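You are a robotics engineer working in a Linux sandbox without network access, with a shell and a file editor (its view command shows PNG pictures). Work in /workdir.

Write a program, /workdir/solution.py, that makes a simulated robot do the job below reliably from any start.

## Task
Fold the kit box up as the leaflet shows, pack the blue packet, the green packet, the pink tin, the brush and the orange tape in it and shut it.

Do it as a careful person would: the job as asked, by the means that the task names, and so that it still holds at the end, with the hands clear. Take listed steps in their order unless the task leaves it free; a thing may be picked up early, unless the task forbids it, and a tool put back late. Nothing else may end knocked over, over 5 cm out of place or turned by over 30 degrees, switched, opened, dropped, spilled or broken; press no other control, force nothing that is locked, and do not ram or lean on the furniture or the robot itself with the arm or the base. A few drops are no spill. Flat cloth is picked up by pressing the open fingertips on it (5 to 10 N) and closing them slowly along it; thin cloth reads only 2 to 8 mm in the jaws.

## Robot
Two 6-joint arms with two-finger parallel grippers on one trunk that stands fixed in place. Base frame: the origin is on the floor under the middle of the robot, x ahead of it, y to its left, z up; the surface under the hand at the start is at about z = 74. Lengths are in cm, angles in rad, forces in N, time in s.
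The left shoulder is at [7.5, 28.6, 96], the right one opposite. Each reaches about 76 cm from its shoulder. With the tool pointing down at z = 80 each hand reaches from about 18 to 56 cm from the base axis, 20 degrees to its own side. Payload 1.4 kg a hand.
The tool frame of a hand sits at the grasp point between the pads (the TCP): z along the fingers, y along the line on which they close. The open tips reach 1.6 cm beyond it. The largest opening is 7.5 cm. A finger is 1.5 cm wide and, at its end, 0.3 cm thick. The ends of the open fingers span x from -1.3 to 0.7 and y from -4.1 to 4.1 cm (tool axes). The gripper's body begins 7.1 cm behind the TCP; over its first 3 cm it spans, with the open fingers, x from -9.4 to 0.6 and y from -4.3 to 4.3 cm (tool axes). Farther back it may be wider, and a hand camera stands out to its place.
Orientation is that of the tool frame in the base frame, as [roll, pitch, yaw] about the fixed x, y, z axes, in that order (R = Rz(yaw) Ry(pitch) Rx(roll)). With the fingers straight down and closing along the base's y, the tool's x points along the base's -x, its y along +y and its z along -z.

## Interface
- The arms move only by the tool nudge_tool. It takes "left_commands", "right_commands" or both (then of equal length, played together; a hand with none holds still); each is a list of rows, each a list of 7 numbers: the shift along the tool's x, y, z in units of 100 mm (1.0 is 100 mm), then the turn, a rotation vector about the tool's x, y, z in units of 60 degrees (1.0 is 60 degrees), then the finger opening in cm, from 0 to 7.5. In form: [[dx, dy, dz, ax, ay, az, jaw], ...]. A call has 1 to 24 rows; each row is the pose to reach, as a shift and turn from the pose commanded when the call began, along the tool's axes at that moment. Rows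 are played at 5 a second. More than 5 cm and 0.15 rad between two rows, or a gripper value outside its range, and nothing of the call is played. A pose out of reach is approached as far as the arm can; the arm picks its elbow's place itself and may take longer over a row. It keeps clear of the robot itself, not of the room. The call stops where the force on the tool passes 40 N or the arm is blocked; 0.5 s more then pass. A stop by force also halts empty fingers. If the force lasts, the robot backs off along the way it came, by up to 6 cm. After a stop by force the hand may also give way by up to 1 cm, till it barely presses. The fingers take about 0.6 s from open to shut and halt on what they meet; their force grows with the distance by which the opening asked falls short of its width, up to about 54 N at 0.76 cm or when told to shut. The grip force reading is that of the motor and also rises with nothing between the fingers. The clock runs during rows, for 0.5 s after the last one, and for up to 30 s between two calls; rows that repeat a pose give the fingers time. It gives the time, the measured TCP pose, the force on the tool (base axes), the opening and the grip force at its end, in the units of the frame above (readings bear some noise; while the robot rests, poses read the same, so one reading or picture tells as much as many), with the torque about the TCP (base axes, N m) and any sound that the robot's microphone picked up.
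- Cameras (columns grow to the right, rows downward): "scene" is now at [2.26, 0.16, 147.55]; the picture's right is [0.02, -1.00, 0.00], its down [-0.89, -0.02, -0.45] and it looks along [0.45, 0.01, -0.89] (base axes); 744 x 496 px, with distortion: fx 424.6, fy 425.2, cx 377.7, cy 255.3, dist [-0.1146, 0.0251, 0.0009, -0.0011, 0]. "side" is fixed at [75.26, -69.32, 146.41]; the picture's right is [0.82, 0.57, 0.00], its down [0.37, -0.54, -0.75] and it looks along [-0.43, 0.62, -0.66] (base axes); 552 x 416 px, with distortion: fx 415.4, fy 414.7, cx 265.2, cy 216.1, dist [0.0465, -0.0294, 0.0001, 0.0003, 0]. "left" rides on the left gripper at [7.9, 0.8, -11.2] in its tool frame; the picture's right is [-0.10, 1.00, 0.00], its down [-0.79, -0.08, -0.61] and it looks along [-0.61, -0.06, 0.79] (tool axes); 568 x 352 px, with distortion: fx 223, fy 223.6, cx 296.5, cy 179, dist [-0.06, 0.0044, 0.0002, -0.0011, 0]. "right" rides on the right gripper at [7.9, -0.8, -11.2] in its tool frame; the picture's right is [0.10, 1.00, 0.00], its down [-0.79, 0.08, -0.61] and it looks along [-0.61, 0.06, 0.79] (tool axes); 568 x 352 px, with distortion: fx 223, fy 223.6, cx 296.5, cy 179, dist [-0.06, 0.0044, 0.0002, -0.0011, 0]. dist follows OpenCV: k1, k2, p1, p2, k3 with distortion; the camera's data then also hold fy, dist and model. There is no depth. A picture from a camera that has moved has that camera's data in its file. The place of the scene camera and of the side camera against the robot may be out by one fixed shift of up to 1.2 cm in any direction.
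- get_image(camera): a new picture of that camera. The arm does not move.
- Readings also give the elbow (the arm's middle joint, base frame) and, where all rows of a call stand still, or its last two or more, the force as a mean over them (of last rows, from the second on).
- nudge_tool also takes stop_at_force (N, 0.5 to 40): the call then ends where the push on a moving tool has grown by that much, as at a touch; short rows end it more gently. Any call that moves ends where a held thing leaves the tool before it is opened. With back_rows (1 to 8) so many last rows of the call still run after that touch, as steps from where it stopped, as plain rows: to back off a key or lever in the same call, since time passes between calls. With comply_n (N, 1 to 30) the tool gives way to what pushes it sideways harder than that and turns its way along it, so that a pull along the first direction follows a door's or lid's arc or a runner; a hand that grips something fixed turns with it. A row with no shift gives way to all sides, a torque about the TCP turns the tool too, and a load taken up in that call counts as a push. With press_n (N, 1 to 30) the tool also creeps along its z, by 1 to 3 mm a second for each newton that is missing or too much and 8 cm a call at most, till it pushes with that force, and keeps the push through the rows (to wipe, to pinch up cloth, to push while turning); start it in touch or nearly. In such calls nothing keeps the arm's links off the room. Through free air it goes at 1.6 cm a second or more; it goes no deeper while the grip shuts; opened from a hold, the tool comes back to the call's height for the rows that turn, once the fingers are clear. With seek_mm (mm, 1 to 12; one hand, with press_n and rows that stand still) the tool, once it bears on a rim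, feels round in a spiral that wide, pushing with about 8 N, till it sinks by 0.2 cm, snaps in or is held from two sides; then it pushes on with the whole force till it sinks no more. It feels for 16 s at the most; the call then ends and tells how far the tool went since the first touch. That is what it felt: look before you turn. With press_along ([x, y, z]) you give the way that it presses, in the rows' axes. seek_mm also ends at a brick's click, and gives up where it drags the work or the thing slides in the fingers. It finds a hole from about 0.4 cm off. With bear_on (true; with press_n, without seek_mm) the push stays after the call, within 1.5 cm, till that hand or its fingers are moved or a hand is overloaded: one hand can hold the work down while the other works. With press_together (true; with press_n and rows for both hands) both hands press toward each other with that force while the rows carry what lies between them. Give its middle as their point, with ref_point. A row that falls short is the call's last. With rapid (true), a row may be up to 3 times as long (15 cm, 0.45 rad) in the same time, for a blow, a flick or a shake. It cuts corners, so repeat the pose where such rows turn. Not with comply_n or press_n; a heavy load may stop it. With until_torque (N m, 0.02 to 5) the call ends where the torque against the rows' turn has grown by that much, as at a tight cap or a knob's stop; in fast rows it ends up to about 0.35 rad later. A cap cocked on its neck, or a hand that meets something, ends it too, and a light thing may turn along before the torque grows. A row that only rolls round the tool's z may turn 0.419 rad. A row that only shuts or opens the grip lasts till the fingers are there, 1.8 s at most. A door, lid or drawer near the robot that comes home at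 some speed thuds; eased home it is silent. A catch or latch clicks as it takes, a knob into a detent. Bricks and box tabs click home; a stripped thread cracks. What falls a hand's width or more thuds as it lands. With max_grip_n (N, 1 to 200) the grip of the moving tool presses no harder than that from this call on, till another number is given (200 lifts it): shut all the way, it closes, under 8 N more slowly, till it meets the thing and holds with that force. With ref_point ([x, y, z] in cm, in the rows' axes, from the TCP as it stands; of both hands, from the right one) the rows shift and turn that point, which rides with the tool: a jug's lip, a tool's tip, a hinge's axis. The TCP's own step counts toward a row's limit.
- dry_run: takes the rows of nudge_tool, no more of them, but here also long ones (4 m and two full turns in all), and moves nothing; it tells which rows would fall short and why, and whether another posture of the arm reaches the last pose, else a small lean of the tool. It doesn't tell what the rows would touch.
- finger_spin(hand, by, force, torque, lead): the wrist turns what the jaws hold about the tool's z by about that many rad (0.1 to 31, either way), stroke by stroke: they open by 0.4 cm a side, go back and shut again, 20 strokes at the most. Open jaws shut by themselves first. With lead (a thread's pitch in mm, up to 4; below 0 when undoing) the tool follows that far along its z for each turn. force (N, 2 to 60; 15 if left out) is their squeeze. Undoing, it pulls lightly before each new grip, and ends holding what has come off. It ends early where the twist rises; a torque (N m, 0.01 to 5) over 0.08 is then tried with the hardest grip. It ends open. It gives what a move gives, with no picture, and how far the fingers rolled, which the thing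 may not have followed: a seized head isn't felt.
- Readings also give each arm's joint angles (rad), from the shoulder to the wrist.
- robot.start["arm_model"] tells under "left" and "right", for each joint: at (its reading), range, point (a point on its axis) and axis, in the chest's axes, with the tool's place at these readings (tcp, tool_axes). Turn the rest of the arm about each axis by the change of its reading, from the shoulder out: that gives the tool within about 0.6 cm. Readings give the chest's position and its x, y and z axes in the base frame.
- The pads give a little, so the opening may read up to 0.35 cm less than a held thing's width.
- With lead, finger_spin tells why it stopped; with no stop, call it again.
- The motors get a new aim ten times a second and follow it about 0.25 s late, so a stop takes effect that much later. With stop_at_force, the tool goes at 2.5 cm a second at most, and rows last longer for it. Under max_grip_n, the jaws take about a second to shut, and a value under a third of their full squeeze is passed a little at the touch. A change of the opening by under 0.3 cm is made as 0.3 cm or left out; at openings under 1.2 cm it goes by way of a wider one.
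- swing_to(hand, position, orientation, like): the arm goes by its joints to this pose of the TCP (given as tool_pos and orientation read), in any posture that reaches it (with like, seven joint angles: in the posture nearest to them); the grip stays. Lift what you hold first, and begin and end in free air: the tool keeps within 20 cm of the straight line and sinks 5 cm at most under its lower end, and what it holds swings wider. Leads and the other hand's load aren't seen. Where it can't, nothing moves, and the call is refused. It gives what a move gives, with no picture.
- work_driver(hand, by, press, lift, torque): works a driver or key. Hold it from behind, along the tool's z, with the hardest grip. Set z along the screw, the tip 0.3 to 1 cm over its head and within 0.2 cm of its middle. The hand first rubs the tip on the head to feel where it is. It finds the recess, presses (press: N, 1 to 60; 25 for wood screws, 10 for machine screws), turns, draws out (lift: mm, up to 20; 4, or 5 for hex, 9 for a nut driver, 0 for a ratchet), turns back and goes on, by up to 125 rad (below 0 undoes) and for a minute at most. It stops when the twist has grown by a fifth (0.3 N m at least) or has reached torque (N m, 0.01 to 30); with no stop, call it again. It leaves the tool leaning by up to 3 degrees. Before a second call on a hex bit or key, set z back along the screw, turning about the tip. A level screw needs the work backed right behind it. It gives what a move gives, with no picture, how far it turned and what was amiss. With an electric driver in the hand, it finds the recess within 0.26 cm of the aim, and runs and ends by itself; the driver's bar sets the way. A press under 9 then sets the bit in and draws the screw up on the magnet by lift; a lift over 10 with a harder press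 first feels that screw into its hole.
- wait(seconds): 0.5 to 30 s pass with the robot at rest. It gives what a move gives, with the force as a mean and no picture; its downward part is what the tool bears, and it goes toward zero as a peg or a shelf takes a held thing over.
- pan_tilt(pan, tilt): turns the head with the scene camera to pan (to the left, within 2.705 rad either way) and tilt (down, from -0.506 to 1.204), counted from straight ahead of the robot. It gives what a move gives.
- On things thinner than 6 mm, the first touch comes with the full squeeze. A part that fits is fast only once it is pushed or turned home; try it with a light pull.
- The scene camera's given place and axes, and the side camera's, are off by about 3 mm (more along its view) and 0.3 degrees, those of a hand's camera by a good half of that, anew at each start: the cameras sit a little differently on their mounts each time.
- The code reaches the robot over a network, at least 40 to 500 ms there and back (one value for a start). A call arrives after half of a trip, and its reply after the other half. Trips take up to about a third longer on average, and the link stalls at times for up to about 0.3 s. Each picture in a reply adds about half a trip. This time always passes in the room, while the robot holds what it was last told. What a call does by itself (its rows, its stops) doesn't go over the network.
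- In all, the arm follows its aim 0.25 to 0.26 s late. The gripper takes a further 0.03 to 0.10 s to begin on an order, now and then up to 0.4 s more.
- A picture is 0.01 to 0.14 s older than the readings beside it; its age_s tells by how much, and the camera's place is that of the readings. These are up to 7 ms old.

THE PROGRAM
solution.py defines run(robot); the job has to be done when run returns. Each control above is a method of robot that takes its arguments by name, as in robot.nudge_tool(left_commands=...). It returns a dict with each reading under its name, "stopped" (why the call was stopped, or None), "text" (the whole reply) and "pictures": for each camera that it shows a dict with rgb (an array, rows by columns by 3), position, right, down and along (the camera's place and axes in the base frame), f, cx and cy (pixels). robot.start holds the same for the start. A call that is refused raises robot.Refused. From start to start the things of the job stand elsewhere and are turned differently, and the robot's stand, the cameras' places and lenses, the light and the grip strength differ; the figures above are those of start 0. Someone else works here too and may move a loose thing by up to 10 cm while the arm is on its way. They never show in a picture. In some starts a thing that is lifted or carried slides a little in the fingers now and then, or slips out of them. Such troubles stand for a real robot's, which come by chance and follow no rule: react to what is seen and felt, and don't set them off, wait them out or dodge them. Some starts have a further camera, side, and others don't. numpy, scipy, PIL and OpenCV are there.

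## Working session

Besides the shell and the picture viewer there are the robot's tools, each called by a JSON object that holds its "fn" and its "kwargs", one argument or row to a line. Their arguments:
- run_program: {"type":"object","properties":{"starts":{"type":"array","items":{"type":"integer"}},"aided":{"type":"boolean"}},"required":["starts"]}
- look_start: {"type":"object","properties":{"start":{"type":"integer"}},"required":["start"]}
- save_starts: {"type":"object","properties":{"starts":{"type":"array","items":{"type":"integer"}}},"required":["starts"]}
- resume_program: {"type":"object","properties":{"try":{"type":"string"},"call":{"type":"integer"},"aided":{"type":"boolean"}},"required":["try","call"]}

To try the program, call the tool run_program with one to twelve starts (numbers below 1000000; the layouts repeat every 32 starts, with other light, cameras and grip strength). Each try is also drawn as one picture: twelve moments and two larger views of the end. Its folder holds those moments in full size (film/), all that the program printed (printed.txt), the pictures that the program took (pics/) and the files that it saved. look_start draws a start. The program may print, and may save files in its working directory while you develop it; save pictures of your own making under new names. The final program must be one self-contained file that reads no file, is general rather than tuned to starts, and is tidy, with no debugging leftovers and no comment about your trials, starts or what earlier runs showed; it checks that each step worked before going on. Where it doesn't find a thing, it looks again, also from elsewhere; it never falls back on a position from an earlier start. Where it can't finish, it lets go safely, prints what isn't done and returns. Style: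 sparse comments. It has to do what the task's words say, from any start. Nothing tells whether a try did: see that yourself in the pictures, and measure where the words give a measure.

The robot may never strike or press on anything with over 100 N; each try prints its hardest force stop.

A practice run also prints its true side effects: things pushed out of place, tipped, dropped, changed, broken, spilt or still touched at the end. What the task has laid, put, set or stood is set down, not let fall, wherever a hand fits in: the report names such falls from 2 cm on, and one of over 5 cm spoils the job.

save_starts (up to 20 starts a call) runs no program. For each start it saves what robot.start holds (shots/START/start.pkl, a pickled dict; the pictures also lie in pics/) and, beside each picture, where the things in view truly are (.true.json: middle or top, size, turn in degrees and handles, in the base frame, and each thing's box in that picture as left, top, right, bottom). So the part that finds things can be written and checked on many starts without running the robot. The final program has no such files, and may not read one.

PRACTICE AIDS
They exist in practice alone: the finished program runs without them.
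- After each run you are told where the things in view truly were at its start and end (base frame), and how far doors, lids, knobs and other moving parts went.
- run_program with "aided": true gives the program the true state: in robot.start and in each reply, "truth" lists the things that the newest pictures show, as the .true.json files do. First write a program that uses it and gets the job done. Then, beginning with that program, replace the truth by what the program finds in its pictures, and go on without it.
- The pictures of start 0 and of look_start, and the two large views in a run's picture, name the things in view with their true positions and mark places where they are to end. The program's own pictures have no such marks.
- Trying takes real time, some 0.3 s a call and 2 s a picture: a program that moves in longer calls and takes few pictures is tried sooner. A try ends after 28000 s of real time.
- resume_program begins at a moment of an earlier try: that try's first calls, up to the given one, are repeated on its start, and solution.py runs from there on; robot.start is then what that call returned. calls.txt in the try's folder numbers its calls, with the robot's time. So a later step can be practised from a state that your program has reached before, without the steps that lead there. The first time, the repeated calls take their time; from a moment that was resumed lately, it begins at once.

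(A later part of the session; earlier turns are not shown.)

```bash
cd /workdir; cat src/h_fold.py
```

```text
# ---------------------------------------------------------------- folding

SIDES, WINGS, EARS = ['side+', 'side-'], ['wing+', 'wing-'], ['back ear+', 'back ear-', 'front ear+', 'front ear-']


class Folder(Eyes):
    """Folds the blank up into an open box."""

    def plan(self, stroke, skip=(), others=None, hands=HANDS, paired=False):
        return self.choose(stroke.moved(*placement(self.box.pose)), self.obstacles(skip), others, hands, paired and others is not None)

    def approach(self, make, skip=(), plan=None, others=None, hands=HANDS):
        """Go to a stroke's first waypoint and look from there; gives its waypoints as the box then lies."""
        for attempt in range(3):
            plan = plan or self.plan(make(), skip, others, hands)
            if plan.margin < -.6:
                raise Cramped('no posture for the stroke')
            self.begin(plan)
            before = self.box.rims(), self.box.pose.copy()
            self.look(plan.hand)
            if norm(self.box.world(self.box.rims()) - self.box.world(*before)).max() < 1.5:
                return plan, self.again(plan, make())
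            plan = None
        raise Trouble('the box keeps moving')

    def again(self, plan, stroke):
        return stroke.moved(*placement(self.box.pose)).keys(plan.index)

    def ease(self, strokes, poses):
        """For each pose of the box: the margin that the best alternative of the hardest stroke has."""
        R, t = spin(EZ, poses[:, 2])[:, None, None], np.c_[poses[:, :2], np.full(len(poses), TABLE)][:, None, None]
        worst = np.full(len(poses), 9.)
        for s in strokes:
            tip, tool, force, best = turned(R, s.tip) + t, R @ s.R, turned(R, s.force), np.full(len(poses), -9.)
            jaw = np.broadcast_to(s.jaw, tip.shape[:-1])
            for side in {1, -1} - {-np.sign(s.end[0] * np.cos(self.box.pose[2]))}:
                q, spare, forearm = posture(side, tip, tool)
                *aim, twist = strained(tip, tool, force)
                margin = np.minimum.reduce([spare - 1, posture(side, *aim)[1] - 1, (.24 - twist) * 40]).min(2)
                margin = np.minimum(margin, np.minimum(2 * floor_gap(tip, tool, jaw).min(2) + 1, (1.3 - abs(np.diff(q, axis=2)).max((2, 3))) * 6))
                margin = np.minimum(margin, self.room.footing(tip, tool, jaw, force))
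                k = margin > -3
                balls = covering(tip[k], tool[k], jaw[k], forearm[k])
                margin[k] = np.minimum(margin[k], np.minimum(2 * plate_gap(balls) - .8, self.room.gap(balls)).min(1, initial=9))
                best = np.maximum(best, margin.max(1))
            worst = np.minimum(worst, best)
        return worst

    def contents(self):
        return [name for name, pose in self.room.items.items() if (abs(self.box.local(pose * vec(1, 1, 0))[:2]) < (10, 9)).all()]

    def handles(self):
        return [n for n in ('side+', 'side-', 'front') if self.box.angle[n] > 55 and (n != 'front' or self.tucked)]

    def suit(self, *strokes):
        """Slide the box to where the strokes can be played, unless they can where it is."""
        for attempt in range(3):
            cramped, self.cramped = self.cramped, False
            here = -9. if cramped else self.ease(strokes, self.box.pose[None])[0]
            if here > .6 - .3 * attempt:
                return
            steps = np.array(grid(np.arange(-12, 13, 2), np.arange(-9, 10, 3), np.arange(-24, 25, 8) * DEG if self.handles() else [0])).T
            poses, rims, contents = self.box.pose + steps, self.box.rims(), self.contents()
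            poise, room = np.array([(self.room.poise(points, pose, contents), self.room.fit(points, contents))
                                    for pose in poses for points in [self.box.world(rims, pose)]]).T
            way = norm(steps * vec(1, 1, 20))
            allowed = (poise >= 0) & (room >= min(0., room[way.argmin()])) | (way == 0)
            keep, room = np.argsort(way + 1e3 * ~allowed)[:min(260, allowed.sum())], np.minimum(room, poise + 1)
            ease = self.ease(strokes, poses[keep])
            astray = np.hypot(poses[keep, 1] + 2 * np.cos(poses[keep, 2]), 20 * wrap(poses[keep, 2], np.pi))
            cost = np.exp(1.5 - ease) + way[keep] / 16 + astray / 20 + .5 * np.exp(-room[keep])
            i = (cost * np.where(way[keep] < 3, 1 + 99 * cramped, 1 + cramped * self.random.random(len(keep)))).argmin()
            if ease[i] < here + .3:
                return
            self.release()
            self.slide(poses[keep[i]])

    def slide(self, goal):
        start, (R1, t1) = self.box.pose.copy(), placement(goal)

        def stroke():
            R0, t0 = placement(self.box.pose)
            if self.handles():
                tip, R, rock = (np.concatenate(a) for a in zip(*[handle_keys(self.box, n) for n in self.handles()]))
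                jaw, shut, cost, press, drag = 4., 0., abs(rock) / 30, 0 * EZ, 0 * EZ
            else:
                tools = leanings(20, 20, 8)
                u, v, j = grid((-4, 0, 4), (2, 7), range(len(tools)))
                tip, R = np.c_[u, v, 0 * u + CARD], tools[j.astype(int)]
                jaw = shut = 6.
                cost, press = 30 * abs(R[:, 2, 1]) + abs(u) / 4 + abs(v - 7) / 5, -6 * EZ
                drag = 3.3 * R0.T @ unit(t1 - t0 + 1e-6)
            end, Q = (tip @ R1.T + t1 - t0) @ R0, R0.T @ R1 @ R
            return Stroke([key(tip + 6 * EZ, R, jaw), key(tip, R, jaw), key(tip, R, shut, press + drag), key(end, Q, shut, press + drag),
                           key(end, Q, shut, press), key(end, Q, jaw), key(end + 6 * EZ, Q, jaw)], cost)

        plan, keys = self.approach(stroke, skip=['side+', 'side-', 'front ear+', 'front ear-'] + family('front') if self.handles() else NAMES)
        self.move(plan.arm, keys[:2])
        if self.handles() and self.grip(plan.arm, 0) < .08:
            raise Trouble('missed the wall')
        self.move(plan.arm, keys[2:3], step=1.5)
        bias = self.settle(plan.arm, keys[3], np.zeros(3), vec(3, 3, 0))
        self.move(plan.arm, [key(keys[4][0] + bias / 3, *keys[4][1:])] + keys[5:], step=1.5)
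        old, riding = Box(self.box.pose), {name: self.room.items.pop(name) for name in self.contents()}
        self.box.pose = np.array(goal)
        self.look(plan.hand, 4)
        for name, pose in riding.items():
            self.room.items.setdefault(name, vec(*self.box.world(old.local(pose * vec(1, 1, 0)))[:2], pose[2] + self.box.pose[2] - old.pose[2]))
        self.log('slide', plan, start, goal)

    def pinch(self, name):
        self.release()
        plan, keys = self.approach(lambda: pinch_stroke(self.box, name), family(name))
        arm, out, before = plan.arm, placement(self.box.pose)[0] @ PANELS[name].out, free_edge(self.box, name)[1]
        self.move(arm, keys[:2])
        self.move(arm, keys[2:6], step=1., max_grip_n=21)
        self.grip(arm, keys[6][2], 21, hold=3)
        held = arm.width, arm.squeeze
        self.move(arm, keys[6:], step=.4)
        end = arm.width, arm.squeeze
        (tip, R), jaw = arm.planned(), min(7.5, arm.width + 2.2)
        self.grip(arm, min(7.5, arm.width + .8), hold=1)
        self.move(arm, [key(tip + .3 * out, R, arm.jaw, -3 * EZ), key(tip + .9 * out + .5 * EZ, R, jaw)])
        self.move(arm, [key(tip + 2.5 * EZ + out, R, 7.5), key(keys[0][0] + EZ, keys[0][1], 7.5)])
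        bent = 'top' if name == 'inner' else name
        self.expect(name, self.box.angle[name] + 1, 4)
        self.expect(bent, self.box.angle[bent] + 11, 9)
        self.look(plan.hand)
        self.log('pinch', plan, name, plan.stroke.top, vec(*held, *end))
        if free_edge(self.box, name)[1] < before + 4:
            self.failures.append(plan)

    def capture(self, arm, keys):
        self.move(arm, keys[:2])
        self.move(arm, keys[2:5], step=1.)
        self.grip(arm, 0)
        self.move(arm, keys[5:6], step=1.)
        if arm.width < .08:
            raise Trouble('the panel is not between the fingers')

    def roll(self, name, plan):
        plan, keys = self.approach(lambda: roll_stroke(self.box, name), family(name), plan)
        self.capture(plan.arm, keys)
        self.move(plan.arm, keys[6:9], step=1.5)
        held = plan.arm.width
        self.move(plan.arm, keys[9:])
        self.expect(name, max(self.box.angle[name], sprung(plan.stroke.top[0])))
        self.look(plan.hand)
        self.log('roll', plan, name, plan.stroke.top, held)

    def flatten(self, name):
        self.suit(flatten_stroke(self.box, name, True))
        plan, keys = self.held(lambda: flatten_stroke(self.box, name), family(name), 16, PANELS[name].crease * EY)
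        self.move(plan.arm, keys[:2])
        self.move(plan.arm, keys[2:9], step=1.)
        self.move(plan.arm, keys[9:])
        for each in family(name):
            self.expect(each, *((89, 5) if each == name else (-20, 20)))
        self.look(plan.hand)
        self.log('flatten', plan, name)

    def recover(self):
        for attempt in range(3):
            for arm in sorted(self.arms.values(), key=lambda arm: arm.jaw + arm.width, reverse=True):
                self.withdraw(arm)
            try:
                return self.review()
            except (Trouble, self.robot.Refused) as trouble:
                print(f'standing back: {trouble}')

    def persist(self, what, done, step, tries, names=()):
        """Repeat a step until it shows as done."""
        self.failures, patience = [], 3
        for attempt in range(tries):
            if done():
                return
            if len(self.failures) >= patience:
                self.cramped, patience = True, patience + 3
            self.cramped |= self.room.poise(self.box.world(self.box.rims()), self.box.pose, self.contents()) < -1.5
            try:
                step()
            except (Trouble, self.robot.Refused) as trouble:
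                print(f'{what}: {trouble}')
                self.failures += [self.last] * bool(self.last)
                self.doubt.update(dict.fromkeys(names, 20.))
                self.recover()
                self.cramped = isinstance(trouble, Cramped)
                self.log('review', None)
        if not done():
            raise Trouble(what + ' is not done')

    def fold(self, name, enough=56):
        def step():
            self.suit(*folding_strokes(self.box, name))
            plan = self.plan(roll_stroke(self.box, name), family(name)) if self.box.angle[name] > 6 else None
            if plan and plan.margin > -.3 and (plan.stroke.risk[0] < 3 or self.box.angle[name] > 30):
                self.roll(name, plan)
            else:
                self.pinch(name)
        self.persist('folding the ' + name, lambda: self.box.angle[name] > enough, step, 20, [name])

    def partners(self, make, skip, hold, around=(), paired=False):
        """The plans for a stroke and for holding the box with the other hand meanwhile."""
        pairs = []
        for hand in HANDS:
            work = self.plan(make(), skip, hands=[hand])
            if work.margin > -.6:
                pairs.append((work, self.plan(hold(), around, work.balls(), [OTHER[hand]], paired)))
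                if pairs[-1][1].margin < 1:
                    work = self.plan(make(), skip, pairs[-1][1].balls(), [hand], paired)
                    pairs.append((work, self.plan(hold(), around, work.balls(), [OTHER[hand]], paired)))
        pairs = [p for p in pairs if min(p[0].margin, p[1].margin) > -.6]
        if not pairs:
            raise Cramped('no postures for both hands')
        return min(pairs, key=lambda p: p[0].score + p[1].score)

    def bring(self, plan, make):
        """Like approach, but the other hand stays where it is."""
        if plan.margin < -.6:
            raise Cramped('no posture for the stroke')
        self.last = plan
        self.travel(plan.arm, plan.keys[0])
        self.look(plan.hand)
        return plan, self.again(plan, make())

    def held(self, make, skip, press, near):
        """Press the box down with one hand and bring the other to the start of a stroke."""
        def hold():
            return hold_stroke(self.box, press, near)
        work, holder = self.partners(make, skip, hold)
        if holder.arm.force[2] > 1 - press or arm_gap(work.balls(), holder.arm.balls()).min() < 3:
            self.release()
            holder, keys = self.approach(hold, (), holder, work.balls(), [holder.hand])
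            self.move(holder.arm, keys)
        return self.bring(work, make)

    def release(self):
        for arm in self.arms.values():
            if arm.force[2] < -1 and arm.jaw == 0 and arm.planned()[0][2] < TABLE + 4:
                tip, R = arm.planned()
                if arm.width > .08:
                    self.move(arm, [key(tip, R)])
                    self.grip(arm, 3.)
                self.move(arm, [key(tip, R, arm.jaw), key(vec(*tip[:2], TABLE + 7.5), R, arm.jaw)])

    def fold_ear(self, name, enough=79):
        def step():
            if self.cramped or self.ease([ear_stroke(self.box, name, True)], self.box.pose[None])[0] < 0:
                self.suit(ear_stroke(self.box, name, True))
            plan, keys = self.held(lambda: ear_stroke(self.box, name), family(PANELS[name].parent), 9, -1.2 * PANELS[name].crease[1] * EY)
            self.move(plan.arm, keys[:2])
            if self.grip(plan.arm, 0) < .08:
                raise Trouble('missed the ear')
            self.move(plan.arm, keys[2:7])
            held = plan.arm.width
            self.move(plan.arm, keys[7:])
            self.expect(name, max(self.box.angle[name], sprung(plan.stroke.top[0])))
            self.look(plan.hand)
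            self.log('ear', plan, name, plan.stroke.top, held)
        self.persist('folding the ' + name, lambda: self.box.angle[name] > enough, step, 6, [name])

    def raise_front(self):
        plan, keys = self.held(lambda: raise_stroke(self.box), family('front'), 18, 8 * EY)
        self.capture(plan.arm, keys)
        self.move(plan.arm, keys[6:11], step=1., hold=15)
        self.move(plan.arm, keys[11:14], step=1.5)
        self.move(plan.arm, keys[14:])
        for name, angle, doubt in (('front', 46, 5), ('top', 43, 4), ('inner', 13, 5)):
            self.expect(name, angle, doubt)
        self.look(plan.hand)
        self.log('raise', plan)

    def tuck(self):
        plan, keys = self.held(lambda: tuck_stroke(self.box), family('front') + EARS[2:], 16, 8 * EY)
        arm, bias, v = plan.arm, 0., placement(self.box.pose)[0][:, 1]
        self.move(arm, keys[:2])
        self.move(arm, keys[2:5])
        for tip, *rest in keys[5:7]:
            for again in range(3):
                self.move(arm, [key(tip + bias * v, *rest)], step=1.)
                miss = (tip - arm.pose()[0]) @ v
                if abs(miss) < .2:
                    break
                bias = np.clip(bias + miss, -1.5, 1.5)
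        self.heard = ''
        self.move(arm, [key(tip + bias * v, *rest) for tip, *rest in keys[7:13]], step=1., hold=6, max_grip_n=200)
        self.log('tuck', plan, bias, self.box.local(arm.pose()[0]), arm.width, arm.squeeze)
        self.seat(plan, *keys[12][:2])
        clicked = 'click' in self.heard
        self.move(arm, [key(arm.pose()[0], keys[12][1])])
        self.grip(arm, 2.7 if clicked else 7.5)
        self.move(arm, [key(keys[12][0] + (7 if clicked else 9) * EZ, keys[12][1], arm.jaw)])
        for name, latched, loose in (('front', 90, 50), ('top', 80, 42), ('inner', 100, 55)):
            self.expect(name, *((latched, 6) if clicked else (loose, 15)))
        self.look(plan.hand)
        self.tucked = self.box.angle['front'] > 78 and free_edge(self.box, 'inner')[0][2] < 1.5
        self.log('tucked', plan, clicked, self.tucked)
        if self.tucked:
            for name in family('front') + SIDES + EARS[2:]:
                self.expect(name, {'top': 80., 'inner': 100.}.get(name, 90.), FIXED)

    def seat(self, plan, foot, R):
        """Rock the squeezed wall till its tabs slide over the floor; then stroke them down into their slots."""
        arm, (u, v, _) = plan.arm, placement(self.box.pose)[0].T
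        for squeeze, lean in ((9, 7), (12, 10), (9, 4), (14, 12), (8, 0), (12, 8)):
            tip = arm.pose()[0]
            for rocking in range(5):
                if arm.width > 1.1 and 'click' not in self.heard:
                    self.move(arm, [key(tip, R, 0, up * EZ, moment * u) for moment, up in ((110, 3), (-90, -5), (0, 0))], step=.5)
                    self.log('rock', plan, arm.width)
            if 'click' in self.heard or not .5 < arm.width < 1.5:
                return
            foot = foot + (arm.pose()[0] - foot) @ v * v
            self.move(arm, [key(arm.pose()[0], R, 0, 3 * v - 2 * EZ)])
            self.grip(arm, 1.5)
            tilted = spin(u, lean * DEG) @ R
            self.move(arm, [key(foot + 1.6 * EZ, R, 1.5, 3 * v), key(foot + 1.8 * EZ, tilted, 1.5, 4 * v)], step=1.)
            self.log('up', plan, squeeze, arm.width, self.box.local(arm.pose()[0]), arm.felt())
            self.grip(arm, 0, squeeze, hold=5)
            self.move(arm, [key(foot, tilted, 0, 6 * v - (4 + 1.4 * squeeze) * EZ)], step=1., hold=4)
            self.log('stroke', plan, squeeze, arm.width, self.box.local(arm.pose()[0]), arm.felt())
            if 'click' not in self.heard:
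                self.move(arm, [key(foot, R, 0, 3 * v - 2 * EZ)], step=1.)
                self.grip(arm, 1.6)
                self.grip(arm, 0, hold=4)
                self.log('again', plan, arm.width)

    def fold_front(self):
        def step():
            self.suit(tuck_stroke(self.box, True), *[raise_stroke(self.box, True)] * int(self.box.angle['front'] < 30))
            if self.box.angle['front'] > 30:
                return self.tuck()
            if free_edge(self.box, 'inner')[1] < 10:
                return self.pinch('inner')
            self.raise_front()
        self.persist('rolling the front wall over', lambda: self.tucked, step, 14, family('front'))
        self.release()

    def crease(self, name):
        """Stand a panel up and press its crease, so that it stays upright."""
        def step():
            self.fold(name)
            self.flatten(name)
            self.pressed.add(name)
        self.persist('creasing the ' + name, lambda: name in self.pressed and self.box.angle[name] > 82, step, 4, family(name))

    def fold_up(self):
        def easiest(names):
            return sorted(names, key=lambda name: -self.ease(folding_strokes(self.box, name), self.box.pose[None])[0])

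        def sides():
            for name in easiest(SIDES):
                self.fold(name)

        def flat():
            for name in SIDES:
                self.crease(name)

        def ears():
            def step():
                self.suit(pinch_stroke(self.box, 'inner', True))
                self.pinch('inner')
            self.persist('lifting the inner wall', lambda: free_edge(self.box, 'inner')[1] > 12, step, 9)
            self.suit(*[ear_stroke(self.box, name, True) for name in EARS])
            for name in EARS:
                self.fold_ear(name)

        def flaps():
            for name in easiest(WINGS):
                self.fold(name)
            self.fold('flap', 48)

        def wings():
            for name in WINGS:
                self.crease(name)
            self.release()

        return [('sides', sides), ('flat', flat), ('ears', ears), ('front', self.fold_front), ('flaps', flaps), ('wings', wings)]
```

```bash
cd /workdir; cat src/a_base.py src/b_reach.py src/c_arm.py src/e_rig.py
```

```text
import re

import numpy as np
import cv2
from scipy.spatial.transform import Rotation

DEG = np.pi / 180
EX, EY, EZ = np.eye(3)
HANDS = ('left', 'right')
OTHER = dict(left='right', right='left')
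TABLE = 74.
TIP = np.array([0.05, 0., 1.6])


class Trouble(Exception):
    """A step that did not work."""


class Cramped(Trouble):
    """A step that the arms cannot do with the box where it is."""


def vec(*a):
    return np.array(a, float)


def norm(v):
    return np.linalg.norm(v, axis=-1)


def unit(v):
    v = np.asarray(v, float)
    return v / norm(v)[..., None]


def dot(a, b):
    return (a * b).sum(-1)


def cross(a, b):
    a, b = np.asarray(a, float), np.asarray(b, float)
    return a[..., [1, 2, 0]] * b[..., [2, 0, 1]] - a[..., [2, 0, 1]] * b[..., [1, 2, 0]]


def along(amount, direction):
    return np.asarray(amount, float)[..., None] * direction


def turned(R, v):
    return (R @ np.asarray(v, float)[..., None])[..., 0]


def skew(a):
    return cross(np.eye(3), np.asarray(a, float)[..., None, :])


def spin(axis, angle):
    K, a = skew(axis), np.asarray(angle, float)[..., None, None]
    return np.eye(3) + np.sin(a) * K + (1 - np.cos(a)) * (K @ K)


def rotv(v):
    v = np.asarray(v, float)
    if v.ndim == 1:
        return cv2.Rodrigues(v)[0]
    return spin(v / (norm(v)[..., None] + 1e-12), norm(v))


def logr(R):
    w = vec(R[2, 1] - R[1, 2], R[0, 2] - R[2, 0], R[1, 0] - R[0, 1]) / 2
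    s, c = np.sqrt(w @ w), (R[0, 0] + R[1, 1] + R[2, 2] - 1) / 2
    if c < -0.9:
        return Rotation.from_matrix(R).as_rotvec()
    return w * (np.arctan2(s, c) / s if s > 1e-9 else 1.)


def frame(z, x):
    z, x = np.broadcast_arrays(unit(z), np.asarray(x, float))
    x = unit(x - along(dot(z, x), z))
    return np.stack([x, cross(z, x), z], -1)


def wrap(a, period=2 * np.pi):
    return (a + period / 2) % period - period / 2


def grid(*values):
    """Every combination of the values, one flat array for each."""
    return [a.ravel() for a in np.meshgrid(*[np.asarray(v, float) for v in values], indexing='ij')]


# ---------------------------------------------------------------- reach and clearance

LOW, HIGH = vec(-2.58, -1.54, .3, -1.54, .03, -2.06), vec(3.02, 2.06, 3.05, 1.54, 3.11, 2.06)
# x, y, z, radius, share of the jaw's opening in y
BALLS = np.array([[-4.4, 0, -12, 3.2, 0], [7.9, 0, -11.2, 2.2, 0], [3, 0, -12, 1, 0], [-4.4, 0, -16.7, 3.6, 0]] +
                 [[x, y * s, z, r, k * s] for s in (1, -1) for x, y, z, r, k in
                  ((-1.2, 2.6, -8.6, 2.5, 0), (-7.6, 2.6, -8.6, 2.5, 0), (-1.3, .8, -2.8, 1.9, .5),
                   (-1.2, 1.3, -5.8, 2, .5), (-5.2, 1.3, -5.8, 2, .5))])
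RADII = np.r_[BALLS[:, 3], 4.2, 4.5, 4, 4.5, 6.5, 7]
HULL = np.array([[7.9, 0, -11.2, 2.8, 0], [-4.4, 0, -16.7, 4, 0]] +
                [[x, y * s, z, r, k * s] for s in (1, -1) for x, y, z, r, k in
                 ((-9.4, 4.3, -7.1, 1, 0), (.6, 4.3, -7.1, 0, 0), (-8, 2.8, -5.8, .5, .5), (.7, 2.8, -5.8, 0, .5))])


def pitched(out, angle):
    return along(np.sin(angle), out) + along(np.cos(angle), EZ)


def on_hand(table, tip, R, jaw):
    local = table[:, :3] - TIP + along(np.asarray(jaw)[..., None] * table[:, 4], EY)
    return tip[..., None, :] + local @ np.swapaxes(R, -1, -2)


def posture(side, tip, R):
    """Nominal joint angles, spare reach (cm) and points on the forearm for arrays of fingertip poses."""
    z, x = R[..., 2], R[..., 0]
    w = tip - 4.41 * x - 18.25 * z
    turn = np.arctan2(w[..., 1] - 30 * side, w[..., 0] - 6)
    out = along(np.cos(turn), EX) + along(np.sin(turn), EY)
    n = cross(EZ, out)
    pitch = np.arctan2(dot(z, out), z[..., 2]) % (2 * np.pi)
    link = pitched(out, pitch)
    wrist, shoulder = w - 7.39 * link, vec(6, 30 * side, 96) + 2 * out
    a, b = dot(wrist - shoulder, out), wrist[..., 2] - 96
    d = np.hypot(a, b)
    bend = np.arccos(np.clip((d * d - 26.4 ** 2 - 25.22 ** 2) / (2 * 26.4 * 25.22), -1, 1))
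    lift = np.arctan2(a, b) - np.arctan2(25.22 * np.sin(bend), 26.4 + 25.22 * np.cos(bend))
    inward = cross(n, link)
    q = np.stack([-side * turn, lift, bend + .242, pitch - lift - bend - .242,
                  np.pi / 2 + side * np.arcsin(np.clip(dot(z, n), -1, 1)),
                  -side * np.arctan2(dot(cross(inward, x), z), dot(inward, x))], -1)
    spare = np.minimum(51.3 - d, 20 * np.minimum(q - LOW, HIGH - q).min(-1))
    elbow = shoulder + 26.4 * pitched(out, lift)
    return q, spare, np.stack([w - 5 * inward] + [wrist + (elbow - wrist) * t for t in (0, .25, .5, .75, 1)], -2)


def tip_pose(side, q):
    """The inverse of posture."""
    turn, lift, bend, pitch, yaw, roll = np.moveaxis(q, -1, 0)
    out = along(np.cos(turn), EX) + along(-side * np.sin(turn), EY)
    n, link = cross(EZ, out), pitched(out, lift + bend + pitch)
    z = along(np.sin(yaw), link) - along(side * np.cos(yaw), n)
    x = turned(spin(z, -side * roll), cross(n, link))
    w = vec(6, 30 * side, 96) + 2 * out + 26.4 * pitched(out, lift) + 25.22 * pitched(out, lift + bend - .242) + 7.39 * link
    return w + 4.41 * x + 18.25 * z, frame(z, x)


def covering(tip, R, jaw, forearm):
    return np.concatenate([on_hand(BALLS, tip, R, jaw), forearm], -2)


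def plate_gap(balls):
    return (np.hypot(np.maximum(balls[..., 0] - 16, 0), np.maximum(balls[..., 2] - 90, 0)) - RADII).min(-1) - 1


def arm_gap(balls, others):
    """Gap between arrays of covered arms and one list of covered arms."""
    others, radii = others.reshape(-1, 3), np.resize(RADII, others.size // 3)
    square = dot(balls, balls)[..., None] + dot(others, others) - 2 * balls @ others.T
    return ((np.sqrt(np.maximum(square, 0)) - radii).min(-1) - RADII).min(-1)


def floor_gap(tip, R, jaw):
    return (on_hand(HULL, tip, R, jaw)[..., 2] - HULL[:, 3]).min(-1) - TABLE


def hand_gap(tip, R, jaw, points):
    """A lower bound of the distance from the hand to the nearest of the points."""
    x, y, z = np.moveaxis((points - tip[..., None, :]) @ R, -1, 0)
    y, back = abs(y), -z
    wide = y - np.asarray(jaw)[..., None] / 2
    finger = np.maximum.reduce([x - .65, (-x - .65 - back) * .71, -x - 8, -wide, (wide - .3 - .34 * back) * .95, z, back - 8.7])
    body = np.maximum.reduce([x - .6, -x - 9.4, y - 4.3, 8.7 - back, back - 22])
    camera = np.maximum.reduce([x - 10.2, -x, y - 2.8, 10.4 - back, back - 15.5])
    return np.minimum(np.minimum(finger, body), camera).min(-1, initial=99.)


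def strained(tip, R, force):
    """Roughly the pose to command so that the fingertips push with that force; and the wrist's twist."""
    lever = R @ vec(4.41, 0, 21.1)
    twist = cross(lever, force) / 900
    return tip + cross(twist, lever) + .2 * force, rotv(twist) @ R, norm(twist)


def leanings(limit, step=10, rolls=24):
    """Tool orientations that point down within so many degrees."""
    a, b, roll = grid(*[np.arange(-limit, limit + 1, step)] * 2, np.arange(rolls) * 2 * np.pi / rolls)
    return (rotv((along(a, EX) + along(b, EY)) * DEG) @ spin(EZ, roll) @ frame(-EZ, -EX))[np.hypot(a, b) <= limit + 3]


def key(tip, R, jaw=0., force=(0, 0, 0), moment=(0, 0, 0)):
    """A waypoint: fingertip pose, opening and the push that the hand is to exert there."""
    return [np.asarray(v, float) for v in (tip, R, jaw, force, moment)]


class Stroke:
    """Alternative runs of waypoints, as arrays over (alternative, waypoint)."""

    def __init__(self, keys, cost=0., end=0., **traits):
        shapes = ((3,), (3, 3), (), (3,), (3,))
        n = np.broadcast_shapes((1,), *[v.shape[:v.ndim - len(s)] for k in keys for v, s in zip(k, shapes)])
        self.tip, self.R, self.jaw, self.force, self.moment = (
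            np.stack([np.broadcast_to(k[i], n + s) for k in keys], 1) for i, s in enumerate(shapes))
        self.cost, self.end, self.index = np.zeros(n) + cost, np.zeros(n) + end, np.arange(n[0])
        self.__dict__.update(traits)

    def only(self, chosen):
        new = Stroke.__new__(Stroke)
        new.__dict__ = {name: v[chosen] for name, v in self.__dict__.items()}
        return new

    def moved(self, R, t):
        new = self.only(slice(None))
        new.tip, new.R, new.force, new.moment = self.tip @ R.T + t, R @ self.R, self.force @ R.T, self.moment @ R.T
        return new

    def keys(self, i=0):
        return [key(*k) for k in zip(self.tip[i], self.R[i], self.jaw[i], self.force[i], self.moment[i])]

    def balls(self, side):
        poses = (self.tip, self.R), strained(self.tip, self.R, self.force)[:2]
        return np.concatenate([covering(tip, R, self.jaw, posture(side, tip, R)[2]) for tip, R in poses], 1)


# ---------------------------------------------------------------- arms

JOINTS = [0, 1, 3, 4, 5, 6]
STIFF = vec(80, 80, 80, 10, 10, 10)                      # N m / rad
DRAG, LOAD_DRAG = vec(.42, .42, .36, .11, .115, .115), 0.15
FLEX = vec(.04, .04, .03, .42, .35, .35) * DEG           # rad / N m, beyond the encoders
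PLAY = vec(.16, .07, .02, .03, .08, .06) * DEG


class Arm:
    """Kinematics of one arm and a model of its soft joints."""

    def __init__(self, name, start):
        m, chest = start['arm_model'][name], np.array(start['chest position'])
        self.name, self.side = name, 1 if name == 'left' else -1
        self.q0 = np.array(m['at'])[JOINTS]
        self.lo, self.hi = np.array(m['range'])[JOINTS].T
        self.points = np.array(m['point'])[JOINTS] + chest
        self.axes = np.array([unit(m['axis'][j]) for j in JOINTS])
        self.gens = [(skew(a), skew(a) @ skew(a)) for a in self.axes]
        self.p0 = np.array(m['tcp']) + chest
        self.R0 = Rotation.from_matrix(np.array(m['tool_axes']).T).as_matrix()
        self.offset = np.zeros(6)
        self.read(start)
        self.cmd = self.q.copy()
        self.aim = self.fk(self.q)[:2]
        self.jaw = self.width
        self.rub = np.zeros(6)
        self.force = np.zeros(6)
        self.goal = None
        self.way = self.q.copy()
        self.lost = False

    def fk(self, q):
        R, t = np.eye(3), np.zeros(3)
        P, A = np.empty((6, 3)), np.empty((6, 3))
        d = q - self.q0
        s, c = np.sin(d), 1 - np.cos(d)
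        for i, (K, KK) in enumerate(self.gens):
            P[i], A[i] = R @ self.points[i] + t, R @ self.axes[i]
            R = R + R @ (s[i] * K + c[i] * KK)
            t = P[i] - R @ self.points[i]
        return R @ self.p0 + t, R @ self.R0, P, A

    def ik(self, p, R, q, steps=40):
        """Joint angles for a TCP pose, and what is left of the error in cm."""
        q = np.array(q, float)
        for _ in range(steps):
            pc, Rc, P, A = self.fk(q)
            e = np.concatenate([p - pc, 20 * logr(R @ Rc.T)])
            if e @ e < 1e-5:
                break
            J = np.vstack([cross(A, pc - P).T, 20 * A.T])
            d = np.linalg.solve(J.T @ J + np.eye(6) * min(4., .05 + e @ e), J.T @ e)
            new = np.clip(q + d * min(1., .5 / max(abs(d).max(), 1e-9)), self.lo, self.hi)
            if abs(new - q).max() < 1e-5:
                break
            q = new
        return q, float(np.sqrt(e @ e))

    def read(self, reply):
        p = np.array(reply[self.name + '_tool_pos'])
        R = Rotation.from_euler('xyz', reply[self.name + '_orientation']).as_matrix()
        self.q = self.ik(p, R, np.array(reply[self.name + '_joint angles'])[JOINTS])[0]
        self.width, self.squeeze = reply[self.name + '_grip_width'], reply[self.name + '_finger_force']

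    def planned(self):
        p, R = self.fk(self.way)[:2]
        return p + R @ TIP, R

    def balls(self):
        poses = self.planned(), (self.aim[0] + self.aim[1] @ TIP, self.aim[1])
        return np.array([covering(tip, R, self.jaw, posture(self.side, tip, R)[2]) for tip, R in poses])

    def lose_track(self, cmd):
        self.cmd, self.aim, self.goal = cmd, self.fk(cmd)[:2], None
        self.force = np.zeros(6)
        self.way, self.lost = self.true_q(), True

    def torques(self, q, force):
        """Joint torques of the arm's weight and of a push by the tool."""
        p, R, P, A = self.fk(q)
        mass = vec(0, 1.2, 1., .45, .35, .6) * 9.8
        at = np.array([P[0], (P[1] + P[2]) / 2, (P[2] + P[3]) / 2, P[4], P[5], p + R @ vec(-4, 0, -8)])
        moment = np.cumsum((mass[:, None] * at)[::-1], 0)[::-1] - np.cumsum(mass[::-1])[::-1, None] * P
        weight = (cross(moment, -EZ) * A).sum(1) / 100
        return weight, (cross(A, p + R @ TIP - P) @ force[:3] + A @ force[3:]) / 100

    def hidden(self, q, force, rub):
        """True joint angles minus read ones."""
        weight, push = self.torques(q, force)
        return self.offset + FLEX * (weight - push) - PLAY * rub

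    def true_q(self):
        return self.q + self.hidden(self.q, self.force, self.rub)

    def pose(self):
        p, R = self.fk(self.true_q())[:2]
        return p + R @ TIP, R

    def lag(self):
        """Joint torques that the motors exert beyond the arm's weight."""
        return (self.cmd - self.q) * STIFF

    def felt(self):
        """The push of the tool, as the joints' deflection shows it."""
        p, R, P, A = self.fk(self.q)
        weight, push = self.torques(self.q, self.force)
        drag = DRAG + LOAD_DRAG * abs(push - weight)
        J = cross(A, p + R @ TIP - P) / 100 / drag[:, None]
        return np.linalg.lstsq(J, self.lag() / drag - self.rub, rcond=None)[0]

    def commands(self, track):
        """Motor aims for a list of (true joint angles, push): deflection and friction are added in."""
        out, last, rub = [], self.q if self.goal is None else self.goal, self.rub
        for theta, force in track:
            weight, push = self.torques(theta, force)
            q = theta - self.offset - FLEX * (weight - push)
            rub = np.clip(rub + (q - last) / (0.12 * DEG), -1, 1)
            last = q
            drag = DRAG + LOAD_DRAG * abs(push - weight)
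            out.append(np.clip(q + PLAY * rub + (push + rub * drag) / STIFF, self.lo + .004, self.hi - .004))
        self.rub, self.goal, self.force, self.way = rub, last, np.array(track[-1][1], float), track[-1][0]
        return out


# ---------------------------------------------------------------- moving

def badness(margins):
    return np.exp(-margins.clip(-20)).sum(1) + 25 * (margins.min(1) < 0)


class Plan:
    """The alternative of a stroke that a hand is to play."""

    def __init__(self, arm, stroke, i, score, margin):
        self.arm, self.hand, self.stroke = arm, arm.name, stroke.only([i])
        self.keys, self.index, self.score, self.margin = stroke.keys(i), stroke.index[i], score, margin

    def balls(self):
        return self.stroke.balls(self.arm.side)[0]


class Rig:
    """Both arms: playing waypoints, choosing among strokes and travelling clear of things."""

    def __init__(self, robot):
        self.robot = robot
        self.arms = {hand: Arm(hand, robot.start) for hand in HANDS}
        self.room, self.box = Room(), None
        self.random = np.random.default_rng(0)
        self.heard, self.last, self.failures, self.cramped = '', None, [], False

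    def note(self, reply):
        for arm in self.arms.values():
            arm.read(reply)
        self.heard += reply['text']
        return reply

    def play(self, arm, aims, jaws, hold=1, **options):
        rows = []
        for aim, last, jaw in zip(aims, [arm.cmd] + aims, jaws):
            (p0, R0), (p1, R1) = arm.fk(last)[:2], arm.fk(aim)[:2]
            n = int(max(norm(p1 - p0) / 4.5, norm(logr(R0.T @ R1)) / .135)) + 1
            rows += [(last + (aim - last) * i / n, float(np.clip(jaw, 0, 7.5))) for i in range(1, n + 1)]
        rows += rows[-1:] * hold
        for i in range(0, len(rows), 24):
            (p0, R0), commands = arm.aim, []
            for arm.cmd, arm.jaw in rows[i:i + 24]:
                p, R = arm.aim = arm.fk(arm.cmd)[:2]
                commands.append([*(R0.T @ (p - p0) / 10), *(logr(R0.T @ R) / (60 * DEG)), arm.jaw])
            reply = self.note(self.robot.nudge_tool(**{arm.name + '_commands': commands}, **options))
            if reply['stopped']:
                for each in self.arms.values():
                    each.lose_track(each.q)
                raise Trouble(f"the {arm.name} arm {reply['stopped']}")
            short = re.search(r'out of reach[^:]*: row (\d+)', reply['text'])
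            if short:
                arm.lose_track(rows[i + int(short[1]) - 1][0])
                raise Trouble(f'the {arm.name} arm fell short')

    def move(self, arm, keys, step=2., **options):
        """Go through waypoints in straight lines."""
        theta, (p0, R0), push0, jaw0 = arm.way, arm.planned(), arm.force, arm.jaw
        track, jaws = [], []
        for p, R, jaw, force, moment in keys:
            push, turn = np.r_[force, moment], logr(R0.T @ R)
            n = int(max(norm(p - p0) / step, norm(turn) / min(.11, step * .06), norm(force - push0[:3]) / 4)) + 1
            for t in np.arange(1, n + 1) / n:
                Rt = R0 @ rotv(turn * t)
                theta = arm.ik(p0 + (p - p0) * t - Rt @ TIP, Rt, theta)[0]
                track.append((theta, push0 + (push - push0) * t))
                jaws.append(jaw0 + (jaw - jaw0) * t if jaw > 0 else 0.)
            p0, R0, push0, jaw0 = p, R, push, jaw
        self.play(arm, arm.commands(track), jaws, **options)

    def settle(self, arm, waypoint, bias, limit):
        """Go to a waypoint against an unknown load; gives how far beyond it the arm had to aim."""
        for again in range(4):
            self.move(arm, [key(waypoint[0] + bias, *waypoint[1:])], step=1.)
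            better = np.clip(bias + waypoint[0] - arm.pose()[0], -limit, limit)
            if norm(better - bias) < .25:
                break
            bias = better
        return bias

    def grip(self, arm, jaw, force=200, hold=2):
        self.play(arm, [arm.cmd], [jaw], hold=hold, max_grip_n=force)
        return arm.width

    def obstacles(self, skip=()):
        points = [self.box.world(self.box.raised(skip))] if self.box else []
        return np.vstack(points + [self.room.loose(skip)])

    def shunned(self, hand, stroke):
        """What it costs each alternative to resemble one that has failed."""
        return sum(4 * np.exp(-norm(stroke.tip[:, 0] - f.keys[0][0]) / 4 - norm(norm(stroke.R[:, 0] - f.keys[0][1])) / .4)
                   for f in self.failures if f.hand == hand)

    def choose(self, stroke, points=None, others=None, hands=HANDS, paired=False):
        """The best alternative of a stroke, by its margins to the arm's limits and to things."""
        best = None
        for hand in hands:
            arm, s = self.arms[hand], stroke
            tip, R, twist = strained(s.tip, s.R, s.force)
            q, spare = posture(arm.side, s.tip, s.R)[:2]
            jump = abs(np.diff(q, axis=1)).max((1, 2), initial=0)
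            M = np.c_[np.minimum(spare, posture(arm.side, tip, R)[1]).min(1) - 1, (.22 - twist.max(1)) * 40, (1.3 - jump) * 6,
                      2 * floor_gap(s.tip, s.R, s.jaw).min(1), self.room.footing(s.tip, s.R, s.jaw, s.force)]
            cost = s.cost + self.shunned(hand, s)
            rank = badness(M) + cost
            order = np.argsort(rank)
            for first in range(0, len(order), 250):
                keep = order[first:first + 250]
                if best and rank[keep[0]] > min(best.score, 30):
                    break
                part = s.only(keep)
                balls = part.balls(arm.side)
                planned = balls[:, :s.tip.shape[1]]
                margins = [M[keep], 2 * plate_gap(balls).min(1) - .4, self.room.gap(planned).min(1),
                           planned[..., len(BALLS):, 2].min((1, 2)) - TABLE - 5]
                if points is not None:
                    margins.append(2 * hand_gap(part.tip, part.R, part.jaw, points).min(1))
                if paired:
                    margins.append(np.min([arm_gap(balls[:, k], other) for k, other in enumerate(others[:s.tip.shape[1]])], 0) - 2.5)
                elif others is not None:
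                    margins.append(arm_gap(balls, others).min(1) - 3)
                margins = np.column_stack(margins)
                score = badness(margins) + cost[keep]
                i = score.argmin()
                if best is None or score[i] < best.score:
                    best = Plan(arm, part, i, score[i], margins[i].min())
                    best.margins = margins[i]
        return best

    def clearances(self, arm, q, jaw, points, carried):
        tip, R = tip_pose(arm.side, q)
        forearm = posture(arm.side, tip, R)[2]
        balls = covering(tip, R, jaw, forearm)
        low = np.minimum(floor_gap(tip, R, jaw), tip[..., 2] - abs(R[..., 2, 1]) * jaw / 2 - TABLE)
        gaps = [plate_gap(balls) + 1, self.room.gap(balls), arm_gap(balls, self.arms[OTHER[arm.name]].balls()) - 2,
                low - 1 - carried, hand_gap(tip - carried * EZ, R, jaw, points), hand_gap(tip, R, jaw, points),
                np.maximum(norm(forearm[..., :2] - vec(2, 0)) - 12, 10 - forearm[..., 0]).min(-1)]
        return np.stack(gaps, -1)

    def travel(self, arm, goal, carried=0., speed=.13):
        """Go by the joints to a waypoint, round whatever is in the way."""
        tip, R, jaw = goal[:3]
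        start, end = arm.way, arm.ik(tip - R @ TIP, R, posture(arm.side, tip, R)[0])[0]
        wide, points = max(jaw, arm.width), self.obstacles()
        ends = self.clearances(arm, np.array([start, end]), wide, points, carried)

        def samples(route):
            legs = [np.linspace(a, b, int(abs(b - a).max() / speed) + 2)[1:] for a, b in zip(route, route[1:])]
            return np.vstack(legs)

        def lifted(q, by):
            return q - by * vec(0, 1, 0, -.5, 0, 0)

        best = None
        for attempt in range(120):
            if attempt < 4:
                by = .12 * attempt
                route = [start, lifted(start, by), lifted(end, by), end] if by else [start, end]
            else:
                noise = self.random.normal(size=(2, 6)) * vec(.2, .2, .2, .3, .3, .3) * min(2., attempt / 30)
                share = self.random.uniform(0, .4, 2)
                vias = np.array([start + (end - start) * share[0], end + (start - end) * share[1]])
                route = [start, *np.clip(lifted(vias, self.random.uniform(0, .45)) + noise, LOW + .1, HIGH - .1), end]
            q = samples(route)
            need = np.minimum.reduce([np.full((len(q), 1), 2.) + 0 * ends[0]] +
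                                     [e - .2 + 3 * abs(q - at).max(1)[:, None] for e, at in zip(ends, (start, end))])
            slack = (self.clearances(arm, q, wide, points, carried) - need).min()
            if best is None or slack > best[0]:
                best = slack, q
            if slack > 0:
                break
        if best[0] < -1.2:
            raise Cramped(f'no free way for the {arm.name} arm')
        self.play(arm, arm.commands([(q, np.zeros(6)) for q in best[1]]), [jaw] * len(best[1]))

    def park(self, arm, others=None):
        """Draw an arm back, clear of where the other one is and is going."""
        turn, reach = grid((-10, 5, 20, 35, 50), (21, 26))
        out = along(np.cos(turn * DEG), EX) + along(arm.side * np.sin(turn * DEG), EY)
        stroke = Stroke([key(vec(6, 30 * arm.side, 97) + along(reach, out), frame(.2 * out - EZ, -out), arm.jaw)],
                        cost=abs(turn - 35) / 50 + reach / 100)
        there = self.arms[OTHER[arm.name]].balls()
        plan = self.choose(stroke, others=there if others is None else np.vstack([there, others]), hands=[arm.name])
        if norm(arm.planned()[0] - plan.keys[0][0]) > 1:
            self.travel(arm, plan.keys[0])

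    def begin(self, plan):
        self.park(self.arms[OTHER[plan.hand]], plan.balls())
        self.last = plan
        self.travel(plan.arm, plan.keys[0])

    def withdraw(self, arm):
        """Let go, back away from the work and take up the thread after a stop."""
        for attempt in range(3):
            try:
                tip, R = arm.pose()
                jaw = 7.5 if arm.width > .5 else 3.
                if tip[2] < TABLE + 20 and attempt < 2:
                    self.move(arm, [key(tip, R, arm.jaw)])
                    self.grip(arm, jaw)
                    back, up, inward = grid((0, 2, 4.5), (0, 3, 6), (0, 3, 6))
                    away = tip - along(back, R[:, 2])
                    end = away + along(up, EZ) + along(inward, unit((vec(6, 30 * arm.side, 0) - tip) * vec(1, 1, 0)))
                    stroke = Stroke([key(away, R, jaw), key(end, R, jaw)], cost=9 - back - .7 * up + .2 * inward)
                    self.move(arm, self.choose(stroke, others=self.arms[OTHER[arm.name]].balls(), hands=[arm.name]).keys)
                if arm.lost:
                    q, (p, R) = arm.q.copy(), arm.fk(arm.q)[:2]
                    self.note(self.robot.swing_to(hand=arm.name, position=list(p), like=list(np.insert(q, 2, 0)),
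                                                  orientation=list(Rotation.from_matrix(R).as_euler('xyz'))))
                    arm.cmd, arm.aim, arm.goal, arm.lost = q, (p, R), None, False
                return
            except (Trouble, self.robot.Refused):
                continue
```

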